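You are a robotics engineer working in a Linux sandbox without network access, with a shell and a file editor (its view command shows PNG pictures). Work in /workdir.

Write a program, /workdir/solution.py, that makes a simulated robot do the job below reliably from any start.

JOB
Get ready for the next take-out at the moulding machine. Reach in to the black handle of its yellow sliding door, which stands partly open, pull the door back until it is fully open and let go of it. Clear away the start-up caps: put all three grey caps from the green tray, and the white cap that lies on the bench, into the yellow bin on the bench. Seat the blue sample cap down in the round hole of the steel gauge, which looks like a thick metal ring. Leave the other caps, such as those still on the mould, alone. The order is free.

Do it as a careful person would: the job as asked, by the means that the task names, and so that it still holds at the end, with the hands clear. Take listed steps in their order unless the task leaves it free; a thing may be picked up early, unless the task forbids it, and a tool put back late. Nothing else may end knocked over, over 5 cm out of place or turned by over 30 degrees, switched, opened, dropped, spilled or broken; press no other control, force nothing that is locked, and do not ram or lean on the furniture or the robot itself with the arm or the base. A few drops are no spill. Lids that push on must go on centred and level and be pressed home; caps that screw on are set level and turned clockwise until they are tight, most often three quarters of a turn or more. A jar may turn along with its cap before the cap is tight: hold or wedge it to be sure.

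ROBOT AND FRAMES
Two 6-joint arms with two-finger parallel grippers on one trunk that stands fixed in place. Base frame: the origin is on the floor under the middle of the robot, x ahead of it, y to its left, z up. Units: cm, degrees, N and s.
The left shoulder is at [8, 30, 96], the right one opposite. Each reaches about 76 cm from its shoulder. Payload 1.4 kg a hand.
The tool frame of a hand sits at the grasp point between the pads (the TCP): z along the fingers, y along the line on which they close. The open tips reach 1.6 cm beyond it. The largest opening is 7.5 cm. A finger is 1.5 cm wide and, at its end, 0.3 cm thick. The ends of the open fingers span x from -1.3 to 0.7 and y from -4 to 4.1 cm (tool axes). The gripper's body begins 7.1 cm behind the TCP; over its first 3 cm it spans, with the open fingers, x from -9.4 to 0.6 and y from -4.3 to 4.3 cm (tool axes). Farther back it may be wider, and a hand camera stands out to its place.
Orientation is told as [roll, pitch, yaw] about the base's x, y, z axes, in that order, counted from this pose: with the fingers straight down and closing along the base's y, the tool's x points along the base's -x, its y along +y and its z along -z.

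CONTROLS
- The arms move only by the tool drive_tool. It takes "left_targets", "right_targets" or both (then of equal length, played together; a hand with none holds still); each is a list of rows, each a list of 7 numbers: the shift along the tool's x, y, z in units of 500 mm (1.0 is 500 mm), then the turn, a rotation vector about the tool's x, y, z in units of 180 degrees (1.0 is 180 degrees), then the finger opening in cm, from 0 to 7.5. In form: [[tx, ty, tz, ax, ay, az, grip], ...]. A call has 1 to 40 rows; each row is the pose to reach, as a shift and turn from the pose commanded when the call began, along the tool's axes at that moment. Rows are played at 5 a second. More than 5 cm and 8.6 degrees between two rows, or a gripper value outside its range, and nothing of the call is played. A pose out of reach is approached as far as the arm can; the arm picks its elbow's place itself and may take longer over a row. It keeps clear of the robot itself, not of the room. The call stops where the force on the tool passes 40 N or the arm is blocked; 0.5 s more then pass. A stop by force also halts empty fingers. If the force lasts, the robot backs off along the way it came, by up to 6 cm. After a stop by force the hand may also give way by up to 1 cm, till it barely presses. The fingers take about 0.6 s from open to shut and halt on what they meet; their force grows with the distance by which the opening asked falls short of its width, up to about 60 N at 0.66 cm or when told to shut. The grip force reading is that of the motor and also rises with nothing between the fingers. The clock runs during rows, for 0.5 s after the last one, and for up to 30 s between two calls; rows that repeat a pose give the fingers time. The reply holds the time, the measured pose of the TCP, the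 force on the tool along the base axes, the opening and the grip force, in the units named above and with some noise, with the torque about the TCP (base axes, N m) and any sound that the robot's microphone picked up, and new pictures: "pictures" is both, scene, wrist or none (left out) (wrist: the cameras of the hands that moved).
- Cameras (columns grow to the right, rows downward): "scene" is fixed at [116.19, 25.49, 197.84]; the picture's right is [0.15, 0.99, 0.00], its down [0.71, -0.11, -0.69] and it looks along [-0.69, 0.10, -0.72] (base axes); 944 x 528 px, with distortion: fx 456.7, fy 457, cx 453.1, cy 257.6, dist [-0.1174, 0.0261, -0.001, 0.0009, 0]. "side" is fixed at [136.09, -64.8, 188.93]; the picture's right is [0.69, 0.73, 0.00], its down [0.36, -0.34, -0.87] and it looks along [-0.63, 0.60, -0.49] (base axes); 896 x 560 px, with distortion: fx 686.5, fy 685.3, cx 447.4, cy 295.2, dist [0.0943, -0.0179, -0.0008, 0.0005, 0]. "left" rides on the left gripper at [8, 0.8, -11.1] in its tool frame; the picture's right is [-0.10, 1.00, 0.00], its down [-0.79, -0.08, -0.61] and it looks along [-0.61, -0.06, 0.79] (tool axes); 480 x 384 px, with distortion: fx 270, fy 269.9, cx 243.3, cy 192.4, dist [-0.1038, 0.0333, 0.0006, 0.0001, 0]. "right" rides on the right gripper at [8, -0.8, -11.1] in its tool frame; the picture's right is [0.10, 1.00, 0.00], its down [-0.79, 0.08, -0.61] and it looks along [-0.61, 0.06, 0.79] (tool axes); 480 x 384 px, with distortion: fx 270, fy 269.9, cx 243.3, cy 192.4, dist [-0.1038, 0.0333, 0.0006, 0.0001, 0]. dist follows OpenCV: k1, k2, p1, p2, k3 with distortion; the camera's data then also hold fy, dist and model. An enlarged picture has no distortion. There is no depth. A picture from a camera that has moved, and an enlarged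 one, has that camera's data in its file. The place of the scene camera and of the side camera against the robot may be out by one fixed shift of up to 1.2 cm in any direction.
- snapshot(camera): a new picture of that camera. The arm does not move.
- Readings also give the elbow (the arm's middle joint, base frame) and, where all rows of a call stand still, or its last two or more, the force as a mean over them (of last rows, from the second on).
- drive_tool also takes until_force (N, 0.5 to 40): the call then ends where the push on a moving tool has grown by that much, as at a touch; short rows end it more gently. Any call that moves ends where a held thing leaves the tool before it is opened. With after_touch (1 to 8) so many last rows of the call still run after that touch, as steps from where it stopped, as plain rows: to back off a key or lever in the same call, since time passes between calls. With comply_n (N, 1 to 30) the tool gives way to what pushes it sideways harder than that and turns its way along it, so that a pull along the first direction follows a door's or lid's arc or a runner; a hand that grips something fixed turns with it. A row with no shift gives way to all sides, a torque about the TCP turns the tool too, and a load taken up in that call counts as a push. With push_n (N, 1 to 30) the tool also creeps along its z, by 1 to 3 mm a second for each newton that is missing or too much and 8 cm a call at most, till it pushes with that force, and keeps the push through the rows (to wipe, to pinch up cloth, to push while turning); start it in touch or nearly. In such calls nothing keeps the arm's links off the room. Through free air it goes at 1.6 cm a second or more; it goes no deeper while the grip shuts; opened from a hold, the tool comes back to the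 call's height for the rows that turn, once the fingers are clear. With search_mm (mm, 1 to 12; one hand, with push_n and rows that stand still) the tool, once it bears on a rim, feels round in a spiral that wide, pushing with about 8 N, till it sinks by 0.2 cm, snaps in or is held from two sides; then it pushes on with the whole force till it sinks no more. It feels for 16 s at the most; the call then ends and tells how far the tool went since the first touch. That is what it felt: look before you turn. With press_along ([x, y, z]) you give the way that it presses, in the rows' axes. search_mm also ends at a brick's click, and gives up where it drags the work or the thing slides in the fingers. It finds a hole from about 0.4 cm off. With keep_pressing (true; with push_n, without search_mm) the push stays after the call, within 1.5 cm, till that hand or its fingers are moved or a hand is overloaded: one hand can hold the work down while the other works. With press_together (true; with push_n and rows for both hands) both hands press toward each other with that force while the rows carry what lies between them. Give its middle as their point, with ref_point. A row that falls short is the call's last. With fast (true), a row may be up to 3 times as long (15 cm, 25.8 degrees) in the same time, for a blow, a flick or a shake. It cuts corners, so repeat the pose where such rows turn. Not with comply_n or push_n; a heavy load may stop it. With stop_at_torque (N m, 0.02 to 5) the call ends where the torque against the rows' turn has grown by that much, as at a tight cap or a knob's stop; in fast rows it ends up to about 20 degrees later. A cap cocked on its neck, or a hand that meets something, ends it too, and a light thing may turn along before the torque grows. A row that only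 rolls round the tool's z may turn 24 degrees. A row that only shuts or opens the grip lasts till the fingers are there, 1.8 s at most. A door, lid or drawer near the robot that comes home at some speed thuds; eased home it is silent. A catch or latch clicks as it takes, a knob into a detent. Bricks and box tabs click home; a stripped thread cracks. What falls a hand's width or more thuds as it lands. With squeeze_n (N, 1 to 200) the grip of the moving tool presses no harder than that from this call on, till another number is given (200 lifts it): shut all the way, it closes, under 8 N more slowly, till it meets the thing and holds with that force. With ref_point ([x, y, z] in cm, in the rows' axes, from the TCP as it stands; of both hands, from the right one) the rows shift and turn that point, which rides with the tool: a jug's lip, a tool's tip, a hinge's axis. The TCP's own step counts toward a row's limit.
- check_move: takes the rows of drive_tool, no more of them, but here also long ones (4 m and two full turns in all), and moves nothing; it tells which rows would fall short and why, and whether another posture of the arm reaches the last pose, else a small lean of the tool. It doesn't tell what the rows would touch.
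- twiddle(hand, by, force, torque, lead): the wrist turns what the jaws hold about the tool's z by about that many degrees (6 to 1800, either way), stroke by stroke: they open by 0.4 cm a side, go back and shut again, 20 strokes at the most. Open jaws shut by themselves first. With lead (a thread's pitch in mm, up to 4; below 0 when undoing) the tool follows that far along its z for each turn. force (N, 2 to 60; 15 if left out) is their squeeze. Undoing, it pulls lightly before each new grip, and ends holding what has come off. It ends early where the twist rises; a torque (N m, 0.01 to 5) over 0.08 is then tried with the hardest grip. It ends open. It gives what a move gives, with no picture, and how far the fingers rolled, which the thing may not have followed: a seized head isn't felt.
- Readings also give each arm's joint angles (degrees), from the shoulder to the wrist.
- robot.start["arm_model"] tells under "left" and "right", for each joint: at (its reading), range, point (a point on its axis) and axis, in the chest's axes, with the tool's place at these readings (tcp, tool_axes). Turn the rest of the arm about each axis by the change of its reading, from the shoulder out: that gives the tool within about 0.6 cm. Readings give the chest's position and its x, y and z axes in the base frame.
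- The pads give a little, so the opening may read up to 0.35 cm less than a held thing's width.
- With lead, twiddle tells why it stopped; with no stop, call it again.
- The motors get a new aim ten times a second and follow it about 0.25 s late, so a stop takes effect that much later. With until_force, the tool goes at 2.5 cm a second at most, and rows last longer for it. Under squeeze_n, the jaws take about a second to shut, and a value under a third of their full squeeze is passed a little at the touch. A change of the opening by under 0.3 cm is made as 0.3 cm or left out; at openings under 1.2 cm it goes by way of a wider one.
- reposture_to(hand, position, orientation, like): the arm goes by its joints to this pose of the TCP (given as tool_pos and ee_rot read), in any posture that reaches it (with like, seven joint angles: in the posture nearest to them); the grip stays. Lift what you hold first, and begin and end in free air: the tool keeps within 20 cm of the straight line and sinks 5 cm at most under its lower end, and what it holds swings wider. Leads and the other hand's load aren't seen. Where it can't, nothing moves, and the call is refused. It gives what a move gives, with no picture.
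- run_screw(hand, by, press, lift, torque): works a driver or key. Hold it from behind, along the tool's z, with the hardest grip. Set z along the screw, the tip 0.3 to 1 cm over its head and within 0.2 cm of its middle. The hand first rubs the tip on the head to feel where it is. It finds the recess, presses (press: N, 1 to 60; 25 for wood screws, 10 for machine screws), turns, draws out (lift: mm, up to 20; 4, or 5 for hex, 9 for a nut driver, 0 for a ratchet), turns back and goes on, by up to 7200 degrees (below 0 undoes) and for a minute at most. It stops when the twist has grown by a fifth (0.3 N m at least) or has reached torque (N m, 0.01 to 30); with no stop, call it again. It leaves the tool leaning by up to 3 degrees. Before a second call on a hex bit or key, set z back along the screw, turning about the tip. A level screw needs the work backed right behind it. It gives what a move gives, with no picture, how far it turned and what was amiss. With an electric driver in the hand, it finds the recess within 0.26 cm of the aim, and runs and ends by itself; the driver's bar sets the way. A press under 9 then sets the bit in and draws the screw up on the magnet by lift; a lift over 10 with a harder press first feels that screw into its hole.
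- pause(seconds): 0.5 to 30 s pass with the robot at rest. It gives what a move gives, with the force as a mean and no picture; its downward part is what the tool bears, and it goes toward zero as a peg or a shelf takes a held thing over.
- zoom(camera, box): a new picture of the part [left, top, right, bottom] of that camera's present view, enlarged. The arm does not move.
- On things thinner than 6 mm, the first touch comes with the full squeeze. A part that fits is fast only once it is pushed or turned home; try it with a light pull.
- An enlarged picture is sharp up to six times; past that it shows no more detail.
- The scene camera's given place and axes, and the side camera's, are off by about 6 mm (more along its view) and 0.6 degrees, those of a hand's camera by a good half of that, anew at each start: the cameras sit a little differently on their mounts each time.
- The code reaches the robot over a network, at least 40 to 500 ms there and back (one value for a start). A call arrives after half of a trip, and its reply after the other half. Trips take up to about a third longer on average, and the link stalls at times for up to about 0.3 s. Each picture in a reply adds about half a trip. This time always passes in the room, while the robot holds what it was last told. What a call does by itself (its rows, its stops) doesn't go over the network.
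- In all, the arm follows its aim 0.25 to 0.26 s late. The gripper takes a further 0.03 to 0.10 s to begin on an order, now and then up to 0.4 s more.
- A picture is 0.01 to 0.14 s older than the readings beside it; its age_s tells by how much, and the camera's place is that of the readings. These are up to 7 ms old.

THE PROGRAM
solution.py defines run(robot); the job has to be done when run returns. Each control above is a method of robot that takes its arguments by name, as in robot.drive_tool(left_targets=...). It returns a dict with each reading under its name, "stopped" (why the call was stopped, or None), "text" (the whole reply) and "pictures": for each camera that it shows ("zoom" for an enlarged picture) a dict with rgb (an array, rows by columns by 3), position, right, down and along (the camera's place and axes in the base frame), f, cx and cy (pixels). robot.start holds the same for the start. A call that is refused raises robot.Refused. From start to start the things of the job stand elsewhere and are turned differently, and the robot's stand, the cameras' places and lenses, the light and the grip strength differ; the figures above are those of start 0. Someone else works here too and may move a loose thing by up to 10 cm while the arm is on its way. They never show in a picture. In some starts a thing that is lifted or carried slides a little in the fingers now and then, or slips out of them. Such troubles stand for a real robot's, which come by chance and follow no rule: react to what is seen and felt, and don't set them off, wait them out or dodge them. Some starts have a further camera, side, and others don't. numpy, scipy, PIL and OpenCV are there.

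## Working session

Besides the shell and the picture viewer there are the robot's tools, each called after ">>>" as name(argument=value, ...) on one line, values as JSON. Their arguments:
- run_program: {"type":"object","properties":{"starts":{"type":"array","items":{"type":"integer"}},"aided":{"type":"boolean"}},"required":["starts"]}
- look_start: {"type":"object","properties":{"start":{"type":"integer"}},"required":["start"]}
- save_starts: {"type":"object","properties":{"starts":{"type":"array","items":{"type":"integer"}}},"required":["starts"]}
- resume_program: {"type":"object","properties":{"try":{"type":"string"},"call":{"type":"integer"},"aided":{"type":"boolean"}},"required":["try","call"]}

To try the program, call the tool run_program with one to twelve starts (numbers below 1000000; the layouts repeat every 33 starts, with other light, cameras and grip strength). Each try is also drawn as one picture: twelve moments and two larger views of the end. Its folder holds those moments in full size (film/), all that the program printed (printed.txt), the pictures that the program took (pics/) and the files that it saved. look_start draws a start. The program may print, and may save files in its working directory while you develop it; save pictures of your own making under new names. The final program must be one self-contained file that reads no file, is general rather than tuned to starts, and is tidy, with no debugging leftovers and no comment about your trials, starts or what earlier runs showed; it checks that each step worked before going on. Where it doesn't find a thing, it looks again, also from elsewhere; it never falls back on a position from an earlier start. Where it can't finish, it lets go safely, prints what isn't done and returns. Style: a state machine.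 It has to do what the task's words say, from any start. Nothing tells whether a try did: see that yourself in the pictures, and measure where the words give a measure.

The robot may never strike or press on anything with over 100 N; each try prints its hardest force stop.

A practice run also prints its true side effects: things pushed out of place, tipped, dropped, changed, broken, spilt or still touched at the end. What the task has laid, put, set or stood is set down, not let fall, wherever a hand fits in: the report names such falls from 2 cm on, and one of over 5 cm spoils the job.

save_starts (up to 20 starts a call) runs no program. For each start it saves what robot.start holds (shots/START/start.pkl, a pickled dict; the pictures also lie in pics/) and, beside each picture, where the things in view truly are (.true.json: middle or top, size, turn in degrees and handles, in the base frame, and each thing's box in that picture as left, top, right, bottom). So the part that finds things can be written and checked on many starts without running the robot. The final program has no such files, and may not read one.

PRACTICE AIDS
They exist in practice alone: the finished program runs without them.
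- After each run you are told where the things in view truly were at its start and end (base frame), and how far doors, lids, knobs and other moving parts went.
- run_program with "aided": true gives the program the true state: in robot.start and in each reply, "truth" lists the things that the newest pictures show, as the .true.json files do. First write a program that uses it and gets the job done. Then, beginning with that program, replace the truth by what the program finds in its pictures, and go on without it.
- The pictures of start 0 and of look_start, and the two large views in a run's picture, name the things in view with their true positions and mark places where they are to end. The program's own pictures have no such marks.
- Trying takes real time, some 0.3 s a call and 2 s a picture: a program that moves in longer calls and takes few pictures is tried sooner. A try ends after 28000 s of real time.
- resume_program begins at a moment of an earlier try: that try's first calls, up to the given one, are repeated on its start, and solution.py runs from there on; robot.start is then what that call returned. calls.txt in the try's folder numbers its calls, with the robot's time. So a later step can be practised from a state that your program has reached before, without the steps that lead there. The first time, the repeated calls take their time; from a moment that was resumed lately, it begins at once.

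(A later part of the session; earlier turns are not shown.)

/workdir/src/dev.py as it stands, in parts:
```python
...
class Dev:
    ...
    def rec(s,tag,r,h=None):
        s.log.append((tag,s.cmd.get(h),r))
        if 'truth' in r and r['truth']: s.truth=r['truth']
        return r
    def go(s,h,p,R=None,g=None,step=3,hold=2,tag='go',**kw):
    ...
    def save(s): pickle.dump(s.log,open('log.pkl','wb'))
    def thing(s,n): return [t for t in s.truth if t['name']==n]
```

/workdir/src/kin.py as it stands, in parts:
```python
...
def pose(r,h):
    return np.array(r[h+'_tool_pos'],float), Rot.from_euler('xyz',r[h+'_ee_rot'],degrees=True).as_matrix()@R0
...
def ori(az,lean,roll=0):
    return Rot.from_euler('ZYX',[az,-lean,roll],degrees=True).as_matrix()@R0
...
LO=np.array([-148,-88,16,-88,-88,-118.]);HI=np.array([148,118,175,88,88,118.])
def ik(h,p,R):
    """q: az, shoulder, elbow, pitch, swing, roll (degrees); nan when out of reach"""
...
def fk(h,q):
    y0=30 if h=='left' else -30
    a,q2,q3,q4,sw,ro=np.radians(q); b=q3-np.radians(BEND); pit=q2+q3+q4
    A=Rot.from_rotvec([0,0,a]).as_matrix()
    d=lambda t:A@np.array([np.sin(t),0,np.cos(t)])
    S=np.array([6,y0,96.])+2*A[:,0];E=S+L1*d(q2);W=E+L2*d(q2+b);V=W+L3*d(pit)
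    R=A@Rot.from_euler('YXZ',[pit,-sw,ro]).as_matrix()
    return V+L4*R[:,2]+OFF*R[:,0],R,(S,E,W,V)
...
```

```bash
cd /workdir; ls; ls src runs v; cat src/kin.py; cat src/dev.py
```

```text
fingers.pkl
mont.py
pics
runs
shots
solution.py
src
start0
t.py
tab.py
v
runs:
003_start0
004_start0

src:
__pycache__
dev.py
kin.py
vis.py

v:
a.png
b.png
l0.png
lefts.png
sheet0.png
sheet1.png
sheet2.png
sides.png
import numpy as np
from scipy.spatial.transform import Rotation as Rot
R0=np.diag([-1.,1,-1])
def pose(r,h):
    return np.array(r[h+'_tool_pos'],float), Rot.from_euler('xyz',r[h+'_ee_rot'],degrees=True).as_matrix()@R0
def proj(c,P):
    P=np.atleast_2d(P)-c['position']; x=P@np.array(c['right']);y=P@np.array(c['down']);z=P@np.array(c['along'])
    x=x/z;y=y/z
    if 'dist' in c:
        k1,k2,p1,p2,k3=c['dist'];r2=x*x+y*y;g=1+k1*r2+k2*r2*r2
        x,y=x*g+2*p1*x*y+p2*(r2+2*x*x),y*g+p1*(r2+2*y*y)+2*p2*x*y
    return np.c_[c['f']*x+c['cx'],c.get('fy',c['f'])*y+c['cy']]
def ori(az,lean,roll=0):
    return Rot.from_euler('ZYX',[az,-lean,roll],degrees=True).as_matrix()@R0
L1,L2,L3,L4,OFF,BEND=26.40,25.22,7.40,16.63,4.40,13.76
LO=np.array([-148,-88,16,-88,-88,-118.]);HI=np.array([148,118,175,88,88,118.])
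def ik(h,p,R):
    """q: az, shoulder, elbow, pitch, swing, roll (degrees); nan when out of reach"""
    y0=30 if h=='left' else -30
    x,z=R[...,:,0],R[...,:,2]
    w=p-L4*z-OFF*x-np.array([6,y0,96.])
    a=np.arctan2(w[...,1],w[...,0]);c,s=np.cos(a),np.sin(a)
    def loc(v): return c*v[...,0]+s*v[...,1],-s*v[...,0]+c*v[...,1],v[...,2]
    zr,zt,zz=loc(z);xr,xt,xz=loc(x);yr,yt,yz=loc(R[...,:,1])
    pit=np.arctan2(zr,zz)%(2*np.pi); pit=np.where(pit>1.6*np.pi,pit-2*np.pi,pit)
    sw=np.arcsin(np.clip(zt,-1,1))
    ur,uz=np.cos(pit),-np.sin(pit)
    ro=np.arctan2(-(yr*ur+yz*uz),xr*ur+xz*uz)
    r=np.hypot(w[...,0],w[...,1])-2-L3*np.sin(pit);u=w[...,2]-L3*np.cos(pit)
    cb=(r*r+u*u-L1*L1-L2*L2)/(2*L1*L2)
    with np.errstate(invalid='ignore'): b=np.arccos(cb)
    q2=np.arctan2(r,u)-np.arctan2(L2*np.sin(b),L1+L2*np.cos(b))
    q=np.degrees(np.stack([a,q2,b,pit-q2-b,sw,ro],-1)); q[...,2]+=BEND;q[...,3]-=BEND
    return q
def fk(h,q):
    y0=30 if h=='left' else -30
    a,q2,q3,q4,sw,ro=np.radians(q); b=q3-np.radians(BEND); pit=q2+q3+q4
    A=Rot.from_rotvec([0,0,a]).as_matrix()
    d=lambda t:A@np.array([np.sin(t),0,np.cos(t)])
    S=np.array([6,y0,96.])+2*A[:,0];E=S+L1*d(q2);W=E+L2*d(q2+b);V=W+L3*d(pit)
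    R=A@Rot.from_euler('YXZ',[pit,-sw,ro]).as_matrix()
    return V+L4*R[:,2]+OFF*R[:,0],R,(S,E,W,V)
def joints(r,h):
    j=r[h+'_joint angles']
    if h=='left': return np.array([-j[0],j[1],j[3],j[4],j[5]-90,-j[6]])
    return np.array([j[0],j[1],j[3],j[4],90-j[5],j[6]])
import numpy as np, cv2, pickle
from kin import *
np.set_printoptions(precision=2,suppress=True,linewidth=170)
class Dev:
    def __init__(s,robot):
        s.robot=robot;s.r=robot.start;s.log=[('start',None,robot.start)];s.cmd={h:pose(s.r,h) for h in('left','right')};s.g={'left':7.5,'right':7.5}
        s.truth=robot.start.get('truth')
    def rec(s,tag,r,h=None):
        s.log.append((tag,s.cmd.get(h),r))
        if 'truth' in r and r['truth']: s.truth=r['truth']
        return r
    def go(s,h,p,R=None,g=None,step=3,hold=2,tag='go',**kw):
        p0,Ra=s.cmd[h];p=np.array(p,float);R=Ra if R is None else R
        if g is not None:s.g[h]=g
        d=Ra.T@(p-p0); w=Rot.from_matrix(Ra.T@R).as_rotvec(degrees=True)
        n=int(max(np.linalg.norm(d)/step,np.linalg.norm(w)/6))+1
        rows=[list(d*(i+1)/n/50)+list(w*(i+1)/n/180)+[s.g[h]] for i in range(n)]
        rows+=[rows[-1]]*hold
        s.r=r=s.robot.drive_tool(**{h+'_targets':rows},**kw)
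        s.cmd[h]=(p,R)
        pm,Rm=pose(r,h)
        extra=[l for l in r['text'].split('\n') if not l.startswith(('left_','right_','time','chest','left joints','right joints','truth'))]
        print(tag,'t',r['time'],'cmd',p,'err',pm-p,Rot.from_matrix(Rm@R.T).as_rotvec(degrees=True),'F',r[h+'_wrist_force'],r.get(h+'_mean force'),'gap',r[h+'_finger_gap'],r[h+'_finger_force'],r['stopped'] or '',extra or '')
        s.rec(tag,r,h)
        if r['stopped'] or 'out of reach' in r['text']: s.cmd[h]=(pm,Rm)
        return r
    def zoom(s,cam,P,size,tag='zoom'):
        c=s.robot.start['pictures'][cam]; u=proj(c,np.array(P,float))[0]
        k=size*c['f']/((np.array(P)-c['position'])@c['along'])/2
        return s.rec(tag,s.robot.zoom(camera=cam,box=[int(u[0]-k),int(u[1]-k),int(u[0]+k),int(u[1]+k)]))
    def save(s): pickle.dump(s.log,open('log.pkl','wb'))
    def thing(s,n): return [t for t in s.truth if t['name']==n]
```

```bash
cd /workdir; cat src/vis.py; cat solution.py; cat shots/0/pics/000_scene.true.json | head -c 3000
```

```text
import numpy as np, cv2
from scipy.spatial.transform import Rotation as Rot
BENCH=74.0
def turn(v): return Rot.from_rotvec(v).as_matrix()
def yaw_matrix(a):
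    c,s=np.cos(a),np.sin(a); return np.array([[c,-s,0],[s,c,0],[0,0,1.]])
class View:
    def __init__(s,pic):
        s.rgb=np.asarray(pic['rgb']);s.p=np.array(pic['position'],float)
        s.R=Rot.from_matrix(np.c_[pic['right'],pic['down'],pic['along']]).as_matrix()
        s.f=np.array([pic['f'],pic.get('fy',pic['f'])],float);s.c=np.array([pic['cx'],pic['cy']],float)
        s.k=np.array(pic.get('dist',np.zeros(5)),float)
        s.img=cv2.GaussianBlur(s.rgb.astype(np.float32),(0,0),0.8)
        s.free=np.ones(s.rgb.shape[:2],np.float32)
    def project(s,P):
        Q=(P-s.p)@s.R; z=np.maximum(Q[...,2],0.5);x,y=Q[...,0]/z,Q[...,1]/z
        r2=np.minimum(x*x+y*y,2.5);g=1+r2*(s.k[0]+r2*s.k[1])
        return np.stack([x*g+2*s.k[2]*x*y+s.k[3]*(r2+2*x*x),y*g+s.k[2]*(r2+2*y*y)+2*s.k[3]*x*y],-1)*s.f+s.c
    def sample(s,img,uv):
        u=uv.astype(np.float32); sh=u.shape[:-1]
        if u.ndim==2:u=u[None]
        o=cv2.remap(img,u[...,0],u[...,1],cv2.INTER_LINEAR,borderValue=0)
        return o.reshape(sh+img.shape[2:])
def outline(a,b,r,n):
    """points and outward normals round a rounded rectangle"""
    seg=[2*(b-r),np.pi*r/2,2*(a-r),np.pi*r/2]*2;ends=np.cumsum(seg);P=[];N=[]
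    for t in (np.arange(n)+.5)*ends[-1]/n:
        i=int(np.searchsorted(ends,t));u=t-ends[i]+seg[i];k=i//2
        ang=k*np.pi/2+(u/r if i%2 else 0);nn=np.array([np.cos(ang),np.sin(ang),0])
        c=np.array([(a-r)*[1,-1,-1,1][k],(b-r)*[1,1,-1,-1][k],0])
        P.append(c+r*nn+(0 if i%2 else (u-seg[i])*np.array([-nn[1],nn[0],0])));N.append(nn)
    return np.array(P),np.array(N)
class Cup:
    """An open vessel with upright walls: half sizes, corner radius, wall, height, floor."""
    def __init__(s,a,b,r,wall,height,floor,n,bands):
        s.a,s.b,s.r,s.wall,s.height,s.floor=a,b,r,wall,height,floor
        P,N=outline(a,b,r,n);up=np.array([0,0,1.]);rows=[]
        for inset,z,width,kind in bands:
            rows.append(np.c_[P-inset*N+z*up,N,np.full(n,width),np.full(n,kind)])
        E=np.vstack(rows);s.P,s.N,s.W,s.K=E[:,:3],E[:,3:6],E[:,6],E[:,7].astype(int)
    def plan_distance(s,Q):
        d=np.abs(Q[...,:2])-[s.a-s.r,s.b-s.r]
        return np.linalg.norm(np.maximum(d,0),axis=-1)+np.minimum(d.max(-1),0)-s.r
TOP,FOOT,FLOOR=0,1,2
CAP=Cup(2.8,2.8,2.8,0.12,2.6,0.15,48,[(0.06,2.6,0.12,TOP),(-0.02,0.05,0,FOOT)])
GAUGE=Cup(4.6,4.6,4.6,1.7,2.0,0.4,56,[(0.06,1.97,0,TOP),(1.62,1.97,0,TOP),(0,0.05,0,FOOT)])
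TRAY=Cup(14.73,10.76,1.39,0.6,3.5,0.4,120,[(0.3,3.5,0.6,TOP)])
BIN=Cup(10.18,8.21,1.35,0.6,10,0.4,96,[(0.3,10,0.6,TOP),(0.2,0.1,0,FOOT)])
class Thing:
    def __init__(s,shape,p,yaw=0.): s.shape,s.p,s.yaw=shape,np.array(p,float),yaw
    def world(s,P): return P@yaw_matrix(s.yaw).T+s.p
    def local(s,P): return (P-s.p)@yaw_matrix(s.yaw)
def edges(view,t,others):
    S=t.shape;P=t.world(S.P);N=S.N@yaw_matrix(t.yaw).T;to=view.p-P
    facing=(to*N).sum(1)/np.linalg.norm(to[:,:2],axis=1)
    ok=(S.K==TOP)|((S.K==FOOT)&(facing>0.25))
    ok&=(P-view.p)@view.R[:,2]>2
    for o in others:
        if o is t: continue
        top=o.p[2]+o.shape.height
        if top<=P[:,2].min()+0.05 or top>view.p[2]: continue
        k=np.clip((top-P[:,2])/to[:,2],0,1)[:,None]*np.linspace(0,1,8)
        d=o.shape.plan_distance(o.local(P[:,None]+k[...,None]*to[:,None]))
        ok&=~((d.min(1)<0.15)&(d.max(1)>-o.shape.wall-0.15)&(k[:,-1]>0.002))
    uv=view.project(P);ok&=view.sample(view.free,uv)>0.99
    return ok,P,N
def match(view,P,N,W,reach):
    """search along the picture normal; returns picture points, normals, strength"""
    uv=view.project(P);T=view.project(P+0.05*np.c_[-N[:,1],N[:,0],N[:,2]*0])-uv
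    n=np.c_[T[:,1],-T[:,0]];n/=np.linalg.norm(n,axis=1)[:,None]+1e-9
    w=np.abs(((view.project(P+N*W[:,None]/2)-uv)*n).sum(1))
    w=np.where(W>0,np.maximum(w,0.9),0)
    s=np.arange(-reach,reach+.01,0.5 if reach<8 else 1.);t=np.c_[-n[:,1],n[:,0]]
    def at(o):
        q=uv[:,None]+o[...,None]*n[:,None]
        return sum(view.sample(view.img,q+k*t[:,None]) for k in(-1.5,0,1.5))/3
    def grad(o): return np.linalg.norm(at(o+0.7)-at(o-0.7),axis=-1)
    a,b=grad(s-w[:,None]),grad(s+w[:,None])
    r=((np.sqrt(a+2)+np.sqrt(b+2))/2)**2-2
    r*=view.sample(view.free,uv[:,None]+s[:,None]*n[:,None])>0.99
    i=np.argmax(r*np.exp(-(s/reach)**2),1);j=np.clip(i,1,len(s)-2);k=np.arange(len(P))
    lo,mid,hi=r[k,j-1],r[k,j],r[k,j+1];bend=np.minimum(lo+hi-2*mid,-1e-3)
    off=s[j]+np.clip((lo-hi)/(2*bend),-1,1)*(s[1]-s[0])
    return uv+off[:,None]*n,n,mid/(mid+8)*(i==j)
def fit(view,things,cam_sigma,thing_sigma,reaches=(8,6,4,3,2,2),pivot=None):
    """thing_sigma: per thing (xy, yaw, z); cam_sigma: 3 shifts and 3 turns in base axes"""
    p0,R0=view.p.copy(),view.R.copy();base=[(t.p.copy(),t.yaw) for t in things]
    pivot=p0 if pivot is None else pivot
    sig=np.r_[cam_sigma,np.concatenate([[a,a,z,b] for a,b,z in thing_sigma])].astype(float);free=np.flatnonzero(sig>0);x=np.zeros(len(sig))
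    def put(x):
        D=turn(x[3:6]);view.p,view.R=pivot+D@(p0-pivot)+x[:3],D@R0
        for t,(p,a),d in zip(things,base,x[6:].reshape(-1,4)): t.p,t.yaw=p+d[:3],a+d[3]
    for reach in reaches:
        E=[edges(view,t,things) for t in things]
        def points(): return np.vstack([t.world(t.shape.P[e[0]]) for t,e in zip(things,E)])
        if sum(e[0].sum() for e in E)<8: return None
        q,n,w=match(view,points(),np.vstack([e[2][e[0]] for e in E]),np.concatenate([t.shape.W[e[0]] for t,e in zip(things,E)]),reach)
        w=w*np.concatenate([np.where(t.shape.K[e[0]]==TOP,1,0.3) for t,e in zip(things,E)])
        def res(x): put(x);return ((view.project(points())-q)*n).sum(1)
        r=res(x);J=np.stack([(res(x+np.eye(len(x))[i]*1e-4)-r)/1e-4 for i in free],1) if len(free) else np.zeros((len(r),0));d=np.zeros(len(free))
        for c in(1,.6,.35,.25):
            u=w/(1+((r+J@d)/max(c*reach,0.6))**2)**2/1.0
            H=J.T@(u[:,None]*J)+np.diag(sig[free]**-2.);d=-np.linalg.solve(H,J.T@(u*r)+x[free]/sig[free]**2)
        x[free]+=d;r=res(x)
    own=np.concatenate([np.full(e[0].sum(),i) for i,e in enumerate(E)]);top=np.concatenate([t.shape.K[e[0]]==TOP for t,e in zip(things,E)])
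    good=w/(1+(r/1.0)**2)
    return x,[(int((m:=(own==i)&top).sum()),float(good[m].mean()) if m.any() else 0.) for i in range(len(things))],np.sqrt(np.diag(np.linalg.inv(H)))
def hand_parts(gap):
    g=gap/2;parts=[]
    for s in(1,-1):
        tip=[(.7,g,1.9),(-.4,g,1.9),(.7,g+.3,1.9),(-.4,g+.3,1.9),(.7,g+1.5,-2.6),(.7,g,-6),(-5.2,g,-3.2),(-5.2,g+1.7,-3.2)]
        root=[(.7,g+1.5,-2.6),(-5.2,g,-3.2),(-9.3,g,-4.8),(-9.3,g+3.1,-4.8),(.7,g+3.1,-5),(.7,g+3.1,-6.2),(.7,g,-6.2),(-9.5,g,-6.2),(-9.5,g+3.1,-6.2)]
        parts+=[np.array(tip)*[1,s,1],np.array(root)*[1,s,1]]
    box=lambda x,y,z:np.array([(a,b,c) for a in x for b in y for c in z],float)
    return parts+[box((.7,-9.5),(-g-3,g+3),(-5.5,-6.5)),box((0,-9.5),(-4.7,4.7),(-6,-8.3)),box((-1.5,-7),(-3.5,3.5),(-8,-12))]
def mask_hand(view,p,R,gap,margin=0.45):
    m=np.zeros(view.free.shape,np.uint8)
    for part in hand_parts(gap):
        uv=view.project(part@R.T+p);cv2.fillConvexPoly(m,cv2.convexHull(np.clip(uv,-5000,5000).astype(np.int32)),1)
    view.free=(cv2.distanceTransform(1-m,cv2.DIST_L2,3)>margin*view.f[0]/13).astype(np.float32)
def draw(view,things,scale=2):
    im=cv2.resize((view.rgb*(0.6+0.4*view.free[...,None])).astype(np.uint8)[...,::-1],None,fx=scale,fy=scale,interpolation=cv2.INTER_CUBIC)
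    for t in things:
        ok,P,N=edges(view,t,things)
        for u in (view.project(P[ok])+.5)*scale-.5: cv2.circle(im,tuple((u*8).astype(int)),8,(0,0,255),-1,cv2.LINE_AA,3)
    return im
def from_truth(T):
    S={'ribbed cap':CAP,'cup gauge':GAUGE,'green cap tray':TRAY,'yellow regrind bin':BIN}
    return [Thing(S[t['name']],t['centre'][:2]+[t['foot_top_z'][0]],np.radians(t['yaw']) if S[t['name']] in(TRAY,BIN) else 0) for t in T if t['name'] in S]
def true_pose(view,things,pivot,rng=np.random.default_rng(0),tries=12,rot=0.04):
    p0,R0=view.p.copy(),view.R.copy();best=None
    for k in range(tries):
        D=turn(rng.normal(0,rot,3)*(k>0));view.p,view.R=pivot+D@(p0-pivot),D@R0
        o=fit(view,things,[1,1,1,.08,.08,.08],[(0,0,0)]*len(things),(20,16,12,8,6,4,3,2,2),pivot)
        if o is None: continue
        sc=sum(n*g for n,g in o[1])/(sum(n for n,g in o[1])+20)
        if best is None or sc>best[0]:best=(sc,view.p.copy(),view.R.copy())
        if sc>0.5:break
    if best is None: view.p,view.R=p0,R0;return 0,np.zeros(3),np.zeros(3)
    view.p,view.R=best[1:];D=view.R@R0.T
    return best[0],view.p+D@(pivot-p0)-pivot,Rot.from_matrix(D).as_rotvec(degrees=True)
import sys; sys.path.insert(0,'/workdir/src')
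from dev import *
def run(robot):
    d=Dev(robot)
    P=np.array([45,-30,105.]); c=robot.start['pictures']['scene']['position']; v=(P-c)/np.linalg.norm(P-c)
    for ax in (1,0):
        best=None
        for sg in (1,-1):
          for a in range(0,360,5):
            u=np.cross(v,[0,0,1]);u/=np.linalg.norm(u);z=Rot.from_rotvec(v*np.radians(a)).apply(u)
            R=np.c_[np.cross(sg*v,z),sg*v,z] if ax==1 else np.c_[sg*v,np.cross(z,sg*v),z]
            q=ik('right',P+3*z,R);m=np.min(np.minimum(q-LO,HI-q))
            if m==m and (best is None or m>best[0]):best=(m,R,q)
        print(best[0],best[2]);R=best[1]
        d.go('right',P+3*R[:,2],R,7.5,tag='align')
        d.zoom('scene',P,20,tag='al');d.zoom('scene',P-8*R[:,2],34,tag='al')
    d.go('right',P+3*R[:,2],R,0,hold=5,tag='align');d.zoom('scene',P,20,tag='al')
    for p,az,lean in [([40,30,92],0,0),([44,26,86],0,0),([44,26,86],30,10),([44,26,86],-30,10),([48,30,92],0,20),([52,38,85],10,15),([55,36,86],0,30),([60,30,90],0,40),([58,20,92],-10,30),([52,10,95],-25,25),([56,2,94],-30,35),([45,20,94],-15,10),([34,14,88],-30,0),([44,26,86],0,0)]:
        d.go('left',p,ori(az,lean),pictures='wrist',tag='view')
    p=np.array([44,26,86.])
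    for ax in range(3):
        for k in [1,1,1,1,1,1,-1,-1,-1,-1,-1,-1,-1,-1,1,1]:
            p[ax]+=0.1*k; d.go('left',p,hold=0,tag='small')
    for g in (7.5,5.8,3,0):
        d.go('left',p,g=g,hold=4,pictures='wrist',tag='grip')
    d.save()
{"time_s": 0.0, "things": [{"name": "yellow safety door", "centre": [6.4, 70.6, 151.0], "handles": [[54.2, 65.3, 122.2]], "moves": "slides", "axis": [-1.0, 0.0, 0.0], "now": 50.0, "shut_open": [0.0, 82.0], "box": [495, -41, 768, 384]}, {"name": "ribbed cap", "centre": [47.0, 26.9, 75.7], "size": [5.8, 5.8, 2.6], "yaw": 0.0, "tilt": 0, "foot_top_z": [74.4, 77.0], "box": [415, 364, 435, 385]}, {"name": "yellow regrind bin", "centre": [62.6, -1.3, 79.0], "size": [20.0, 16.0, 10.0], "yaw": 0.0, "tilt": 0, "foot_top_z": [74.0, 84.0], "box": [286, 385, 360, 480]}, {"name": "ribbed cap", "centre": [53.5, 27.2, 75.7], "size": [5.8, 5.8, 2.6], "yaw": 40.0, "tilt": 0, "foot_top_z": [74.4, 77.0], "box": [418, 383, 439, 406]}, {"name": "ribbed cap", "centre": [47.2, 20.4, 75.7], "size": [5.8, 5.8, 2.6], "yaw": 80.0, "tilt": 0, "foot_top_z": [74.4, 77.0], "box": [394, 367, 413, 389]}, {"name": "ribbed cap", "centre": [46.0, 38.0, 75.3], "size": [5.8, 5.8, 2.6], "yaw": 68.0, "tilt": 0, "foot_top_z": [74.0, 76.6], "box": [452, 357, 471, 378]}, {"name": "bore of the cup gauge", "top": [59.0, 40.4, 74.4], "size": [5.8, 5.8], "yaw": 0.0}, {"name": "ribbed cap", "centre": [33.7, 10.9, 75.3], "size": [5.8, 5.8, 2.6], "yaw": 164.0, "tilt": 0, "foot_top_z": [74.0, 76.6], "box": [360, 334, 379, 354]}, {"name": "green cap tray", "centre": [57.0, 21.4, 75.7], "size": [29.0, 21.0, 3.5], "yaw": 0.0, "tilt": 0, "foot_top_z": [74.0, 77.5], "box": [369, 356, 455, 465]}, {"name": "cup gauge", "centre": [59.0, 40.4, 75.0], "size": [9.2, 9.2, 2.0], "yaw": 0.0,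 "tilt": 0, "foot_top_z": [74.0, 76.0], "box": [461, 391, 494, 423]}, {"name": "left bench drawer", "centre": [65.0, 8.3, 61.6], "handles": [[65.0, -9.3, 64.0]], "moves": "slides", "axis": [0.0, -1.0, 0.0], "now": 0.0, "shut_open": [0.0, 36.0]}]}
```

View /workdir/start0/pics/000_scene.png

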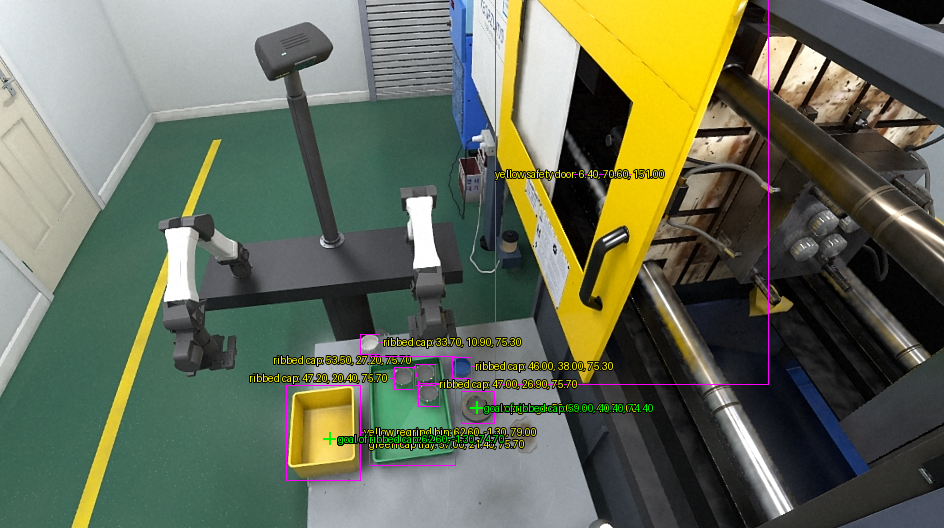

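View /workdir/start0/pics/000_side.png

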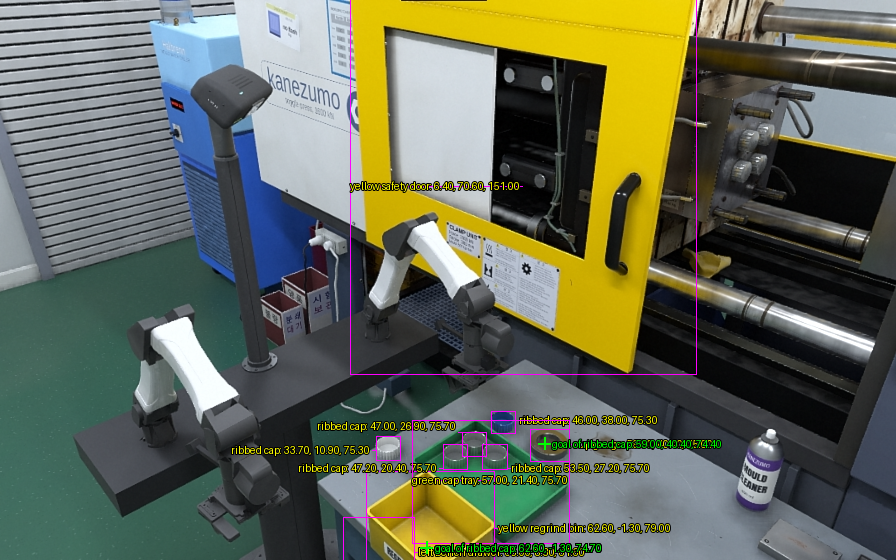

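```bash
cd /workdir; cat > src/lay.py <<'E'
import json,glob,pickle,numpy as np
def things(s):
    T={}
    for f in sorted(glob.glob(f'/workdir/shots/{s}/pics/000_*.true.json')):
        for t in json.load(open(f))['things']:
            T[(t['name'],tuple(t.get('centre',t.get('top'))))]=t
    return list(T.values())
def layout(s):
    T=things(s);g=lambda n:[t for t in T if t['name']==n]
    tray=g('green cap tray')[0];b=g('yellow regrind bin')[0];ga=g('cup gauge')[0];d=g('yellow safety door')
    caps=[t for t in g('ribbed cap') if t['centre'][2]<80]
    grey=[t['centre'][:2] for t in caps if t['foot_top_z'][0]>74.2]
    rest=sorted([t['centre'][:2] for t in caps if t['foot_top_z'][0]<74.2],key=lambda c:c[1])
    return dict(handle=d[0]['handles'][0] if d else None,tray=tray['centre'][:2],bin=b['centre'][:2]+[b['yaw']],gauge=ga['centre'][:2],grey=grey,white=rest[0],blue=rest[-1])
if __name__=='__main__':
    for s in range(33):
        L=layout(s);st=pickle.load(open(f'/workdir/shots/{s}/start.pkl','rb'))
        print(s,'H',L['handle'][:2] if L['handle'] else None,'T',L['tray'],'B',L['bin'],'W',L['white'],'Bl',L['blue'],'cam',np.round(st['pictures']['scene']['position']),np.round(st['pictures']['side']['position']))
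E
python3 src/lay.py
```

```text
0 H [54.2, 65.3] T [57.0, 21.4] B [62.6, -1.3, 0.0] W [33.7, 10.9] Bl [46.0, 38.0] cam [116.  25. 198.] [136. -65. 189.]
1 H [54.2, 50.3] T [57.0, 20.1] B [60.9, -8.5, 60.0] W [38.5, -11.9] Bl [49.9, 35.5] cam [132.  12. 171.] [ 99. -48. 182.]
2 H [54.2, 50.3] T [57.0, 12.2] B [73.5, -14.5, 171.0] W [34.7, -4.9] Bl [41.7, 30.4] cam [129. -13. 184.] [190. -32. 223.]
3 H [49.2, 65.3] T [48.1, 32.0] B [58.3, 9.1, 6.0] W [30.7, -1.7] Bl [35.7, 60.6] cam [-54.  48. 181.] [124.  -7. 181.]
4 H [49.2, 65.3] T [55.8, 32.0] B [65.8, 3.2, -139.0] W [42.2, 16.2] Bl [33.0, 47.3] cam [120.  43. 195.] [144. -38. 208.]
5 H [49.2, 60.3] T [52.0, 22.6] B [58.1, -1.7, -23.0] W [38.5, -5.1] Bl [30.2, 38.1] cam [ 74. -65. 180.] [185.  24. 228.]
6 H [54.2, 50.3] T [57.0, 21.5] B [62.8, -3.7, -110.0] W [44.0, -11.1] Bl [38.3, 37.7] cam [123.  18. 184.] [ 44. -55. 199.]
7 H [49.2, 70.3] T [52.0, 30.7] B [57.4, 6.3, 93.0] W [29.7, 19.4] Bl [33.2, 58.8] cam [127.   7. 180.] [ 54. -69. 180.]
8 H [49.2, 65.3] T [52.0, 28.4] B [60.7, 4.9, 19.0] W [32.3, 5.0] Bl [39.8, 51.3] cam [125. -24. 174.] [118.  48. 191.]
9 H [74.2, 40.3] T [70.2, 7.0] B [76.3, -20.8, -55.0] W [57.4, -22.6] Bl [54.7, 36.2] cam [135.  12. 186.] [ 63. -71. 186.]
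10 H [49.2, 65.3] T [52.0, 27.0] B [59.8, 6.3, 0.0] W [32.9, 13.0] Bl [41.4, 55.8] cam [152.  63. 197.] [100. -50. 178.]
11 H [49.2, 65.3] T [52.0, 26.6] B [56.1, 0.7, 2.0] W [36.7, 8.8] Bl [30.7, 40.0] cam [128.  29. 229.] [ 65. -40. 205.]
12 H [54.2, 65.3] T [61.8, 32.0] B [67.5, 0.8, 171.0] W [37.8, 2.8] Bl [39.6, 43.7] cam [149.  16. 219.] [108. -50. 177.]
13 H [54.2, 50.3] T [47.4, 17.0] B [53.9, -12.8, -148.0] W [33.4, -7.5] Bl [32.5, 34.9] cam [ 97. -60. 221.] [173. -59. 212.]
14 H [54.2, 50.3] T [49.6, 17.0] B [58.4, -7.2, -146.0] W [34.0, 0.9] Bl [41.4, 47.4] cam [102.  15. 202.] [ 41. -71. 230.]
15 H [49.2, 60.3] T [48.7, 27.0] B [61.8, -3.3, 36.0] W [39.6, 2.0] Bl [38.9, 54.6] cam [182.  38. 234.] [111.  -1. 199.]
16 H [49.2, 60.3] T [52.0, 17.1] B [58.0, -4.9, 0.0] W [28.6, 2.8] Bl [30.4, 40.1] cam [124.  30. 181.] [ 70. -44. 201.]
17 H [54.2, 50.3] T [57.0, 6.2] B [63.0, -15.8, 0.0] W [41.6, -14.5] Bl [43.2, 37.3] cam [110. -18. 191.] [133.  49. 217.]
18 H [49.2, 60.3] T [46.7, 27.0] B [62.9, -3.1, 60.0] W [28.6, 11.4] Bl [37.8, 55.3] cam [110. -35. 185.] [184.  40. 232.]
19 H [49.2, 65.3] T [46.7, 32.0] B [64.3, 3.2, -132.0] W [40.9, 9.8] Bl [34.5, 54.1] cam [135.  31. 179.] [196.  37. 222.]
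20 H [49.2, 65.3] T [52.0, 21.4] B [58.0, -0.6, 0.0] W [34.9, -3.4] Bl [43.4, 50.0] cam [102. -31. 191.] [107.  63. 191.]
21 H [49.2, 65.3] T [52.0, 21.9] B [58.0, -0.1, 0.0] W [35.8, 3.1] Bl [41.8, 49.1] cam [103. -20. 196.] [156.  51. 194.]
22 H [49.2, 65.3] T [57.4, 32.0] B [75.8, 6.1, 152.0] W [41.3, -0.7] Bl [46.8, 61.3] cam [175.  28. 196.] [200. -34. 218.]
23 H [49.2, 65.3] T [48.5, 32.0] B [60.1, 4.5, -81.0] W [42.8, 3.8] Bl [38.6, 54.3] cam [-59.  53. 171.] [135.  27. 170.]
24 H [49.2, 65.3] T [55.9, 32.0] B [57.6, 8.9, 179.0] W [35.8, 20.5] Bl [48.0, 51.7] cam [ 98. -21. 199.] [105. -82. 196.]
25 H [74.2, 40.3] T [66.4, 7.0] B [74.9, -23.4, 8.0] W [57.7, -17.7] Bl [64.7, 35.7] cam [129. -35. 176.] [ 77. -69. 184.]
26 H [49.2, 65.3] T [47.8, 32.0] B [59.0, 5.4, 87.0] W [30.5, 13.9] Bl [31.4, 48.8] cam [156.   2. 198.] [185.  58. 221.]
27 H [49.2, 60.3] T [41.1, 27.0] B [59.9, -0.3, 160.0] W [31.4, -1.6] Bl [39.0, 56.6] cam [158. -92. 207.] [110. -49. 170.]
28 H [69.2, 55.3] T [61.5, 22.0] B [64.8, -5.4, 3.0] W [47.8, 4.2] Bl [49.2, 45.6] cam [120. -45. 168.] [141.  24. 168.]
29 H [69.2, 55.3] T [72.0, 14.9] B [73.6, -7.1, -4.0] W [50.0, -13.9] Bl [61.5, 47.4] cam [126. -25. 184.] [ 85. -97. 199.]
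30 H [49.2, 65.3] T [56.5, 32.0] B [61.5, 2.9, -165.0] W [37.1, 11.3] Bl [34.1, 53.7] cam [118.  36. 195.] [105. -26. 195.]
31 H [49.2, 65.3] T [56.5, 32.0] B [63.6, 6.3, 19.0] W [29.7, 13.8] Bl [36.3, 39.3] cam [108.  48. 202.] [-51.  60. 229.]
32 H [54.2, 65.3] T [57.0, 20.7] B [63.0, -1.3, 0.0] W [46.1, 2.2] Bl [47.3, 45.4] cam [102.  -6. 205.] [ 76. -70. 173.]
```

```bash
cd /workdir; cat > t.py <<'E'
import sys; sys.path.insert(0,'src')
from kin import *
np.set_printoptions(precision=1,suppress=True,linewidth=170)
H=[(49.2,60.3),(49.2,65.3),(49.2,70.3),(54.2,50.3),(54.2,65.3),(69.2,55.3),(74.2,40.3)]
for hx,hy in H:
    res=[]
    for az in range(20,125,5):
        for lean in range(60,125,5):
          for flip in (0,):
            for z in (118,122,126):
                R=ori(az,lean)
                P=np.array([[hx-t,hy,z] for t in np.linspace(-1,36,12)]+[np.array([hx,hy,z])-7*R[:,2],np.array([hx-32,hy,z])-6*R[:,2]])
                q=ik('left',P,np.broadcast_to(R,(len(P),3,3)))
                m=np.minimum(q-LO,HI-q).min()
                if m==m: res.append((m,az,lean,z,q[1],q[10]))
    res.sort(key=lambda r:-r[0])
    print(hx,hy)
    for r in res[:2]: print('   ',*r)
    for r in [r for r in res if r[2]==90][:2]: print('  L',*r)
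    print('   feasible az at lean 90:',sorted({r[1] for r in res if r[2]==90 and r[0]>5}))
E
python3 t.py
```

```text
49.2 60.3
    48.91919186341023 55 75 118 [29.2  7.7 81.1 17.7 24.8 -7.1] [ 83.7 -31.8 111.5  27.3 -27.6   8.1]
    48.02040201455749 55 80 122 [28.8  7.3 76.9 17.  25.8 -4.9] [ 84.8 -31.4 106.3  26.6 -29.3   5.7]
  L 44.39471230999108 55 90 126 [28.1  4.7 80.3  4.9 26.9 -0. ] [ 86.5 -33.7 107.9  15.8 -31.5   0. ]
  L 43.44275899099317 60 90 126 [26.1  6.4 78.5  5.1 33.9 -0. ] [ 81.9 -34.9 108.3  16.6 -21.9   0. ]
   feasible az at lean 90: [35, 40, 45, 50, 55, 60, 65, 70, 75, 80, 85, 90]
49.2 65.3
    51.869564447299915 60 80 118 [33.4 12.1 80.5  8.5 26.2 -5. ] [ 82.8 -26.  113.9  12.9 -22.4   4.2]
    51.49896549078666 60 85 122 [33.  11.8 76.6  7.3 26.9 -2.5] [ 83.4 -26.  109.3  12.1 -23.3   2.2]
  L 48.40595273438983 60 90 122 [32.7  9.6 84.1 -3.8 27.3 -0. ] [ 83.9 -28.4 115.6   2.8 -23.9   0. ]
  L 46.84272486104155 55 90 122 [34.7  8.3 85.7 -4.  20.3 -0. ] [ 87.3 -27.  114.9   2.  -32.3   0. ]
   feasible az at lean 90: [30, 35, 40, 45, 50, 55, 60, 65, 70, 75, 80, 85, 90, 95]
49.2 70.3
    54.6600092617724 60 85 118 [38.8 16.8 79.6 -1.  21.2 -1.9] [ 84.6 -17.5 113.6  -0.6 -24.5   2.3]
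    52.898924903021566 60 100 126 [ 38.3  15.5  77.8 -14.   21.4   4. ] [ 85.5 -18.7 111.  -13.3 -25.1  -4.7]
  L 50.51260213295765 60 90 122 [38.5 16.4 75.7 -2.1 21.5 -0. ] [ 85.  -17.8 109.5  -1.7 -25.    0. ]
  L 48.799502243441424 60 90 118 [ 38.5  15.3  86.3 -11.6  21.5  -0. ] [ 85.  -19.  119.5 -10.5 -25.    0. ]
   feasible az at lean 90: [25, 30, 35, 40, 45, 50, 55, 60, 65, 70, 75, 80, 85, 90, 95, 100]
54.2 50.3
    38.57768231626939 45 85 126 [14.4  6.9 72.6 16.3 30.4 -2.9] [ 65.1 -43.  103.7  34.6 -20.    1.8]
    37.214758277025986 50 85 126 [12.6  8.8 70.2 17.3 37.3 -3.8] [ 56.9 -43.6 103.8  34.8  -6.8   0.6]
  L 33.344400174567426 45 90 126 [14.1  4.  81.1  4.9 30.9 -0. ] [ 66.  -46.8 110.2  26.6 -21.    0. ]
  L 32.45771019634773 55 90 126 [10.4  8.  76.6  5.4 44.6 -0. ] [ 47.9 -47.4 110.2  27.2   7.1  -0. ]
   feasible az at lean 90: [30, 35, 40, 45, 50, 55, 60, 65, 70]
54.2 65.3
    52.64330226368433 50 85 118 [32.9 17.2 79.  -1.  17.1 -1.5] [ 77.3 -23.9 117.6   2.  -27.2   2.6]
    51.458774426240026 50 100 126 [ 32.5  15.9  77.1 -13.5  17.2   3.1] [ 78.4 -24.9 114.8 -11.2 -27.9  -5.4]
  L 49.066588536363255 50 90 122 [32.7 16.9 75.1 -2.  17.3  0. ] [ 77.8 -24.  113.3   0.7 -27.8   0. ]
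  L 46.81153167426471 55 90 122 [30.8 18.2 73.4 -1.6 24.2 -0. ] [ 74.5 -25.3 114.    1.2 -19.5  -0. ]
   feasible az at lean 90: [20, 25, 30, 35, 40, 45, 50, 55, 60, 65, 70, 75, 80, 85, 90]
69.2 55.3
    34.82515071994868 20 100 118 [ 23.5  32.7  71.2 -23.9  -3.4  -0.6] [ 53.4 -22.5 131.9 -31.3 -32.8  -6.5]
    34.68046639239973 20 105 122 [ 23.5  33.1  66.3 -24.4  -3.4  -0.9] [ 53.4 -22.5 127.8 -33.2 -32.2  -9.7]
  L 22.28481028518746 20 90 118 [23.5 34.9 58.  -2.9 -3.5 -0. ] [ 52.7 -22.  121.4  -9.4 -32.7   0. ]
  L 21.98840032522547 25 90 118 [21.8 34.9 58.  -2.9  3.2 -0. ] [ 49.7 -23.6 122.3  -8.7 -24.7   0. ]
   feasible az at lean 90: [20, 25, 30, 35, 40]
74.2 40.3
    31.115473492910724 20 100 118 [  5.1  35.8  66.4 -22.5  14.7   2.6] [ 12.8 -33.4 136.9 -23.6   7.    1.2]
    29.500318789434793 25 100 118 [  3.5  37.1  64.4 -22.2  21.2   3.9] [  8.7 -32.6 136.7 -24.5  16.1   2.9]
   feasible az at lean 90: []
```

```bash
cd /workdir; cat >> src/dev.py <<'E'
    def via(s,h,p,R,g=None,tag='via',**kw):
        """joint-space path"""
        p0,Ra=s.cmd[h];q0=ik(h,p0,Ra);q1=ik(h,np.array(p,float),R)
        if g is not None:s.g[h]=g
        for n in range(2,39):
            W=[fk(h,q0+(q1-q0)*k/n)[:2] for k in range(n+1)]
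            if all(np.linalg.norm(a[0]-b[0])<4 and Rot.from_matrix(a[1].T@b[1]).magnitude()<np.radians(7) for a,b in zip(W,W[1:])):break
        rows=[list(Ra.T@(a-p0)/50)+list(Rot.from_matrix(Ra.T@b).as_rotvec(degrees=True)/180)+[s.g[h]] for a,b in W[1:]]
        s.r=r=s.robot.drive_tool(**{h+'_targets':rows+[rows[-1]]},**kw);s.cmd[h]=(np.array(p,float),R)
        pm,Rm=pose(r,h);print(tag,'t',r['time'],'err',pm-p,r['stopped'] or '');s.rec(tag,r,h);return r
    def settle(s,h,p,R=None,n=2,**kw):
        for i in range(n):
            pm,Rm=pose(s.r,h);pc,Rc=s.cmd[h]
            if np.linalg.norm(pm-p)<0.12: break
            s.go(h,pc+np.array(p)-pm,Rc if R is None else R@Rm.T@Rc,hold=0,tag=' settle',**kw)
E
cat > solution.py <<'E'
import sys; sys.path.insert(0,'/workdir/src')
from dev import *
def run(robot):
    d=Dev(robot);h='left'
    H=np.array(d.thing('yellow safety door')[0]['handles'][0]);R=ori(55,90);z=R[:,2]
    d.via(h,H-16*z,R,pictures='both')
    d.go(h,H-8*z,R,g=6,pictures='wrist',tag='pre')
    d.go(h,H-0*z,R,step=1.5,pictures='wrist',tag='in')
    d.go(h,H-0*z,R,g=0,hold=4,pictures='both',tag='grip',squeeze_n=40)
    for k in range(1,19):
        r=d.go(h,H-[2*k,0,0],R,step=0.5,hold=0,tag='pull')
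    r=d.go(h,d.cmd[h][0],hold=3,pictures='both',tag='end')
    d.go(h,d.cmd[h][0]+[2,0,0],hold=3,tag='ease')
    d.go(h,d.cmd[h][0],g=6,hold=4,pictures='wrist',tag='open')
    d.go(h,d.cmd[h][0]-8*z,pictures='both',tag='out')
    d.via(h,[40,30,90],ori(0,0),g=7.5,pictures='both')
    d.save()
E
```

```text
(no output)
```

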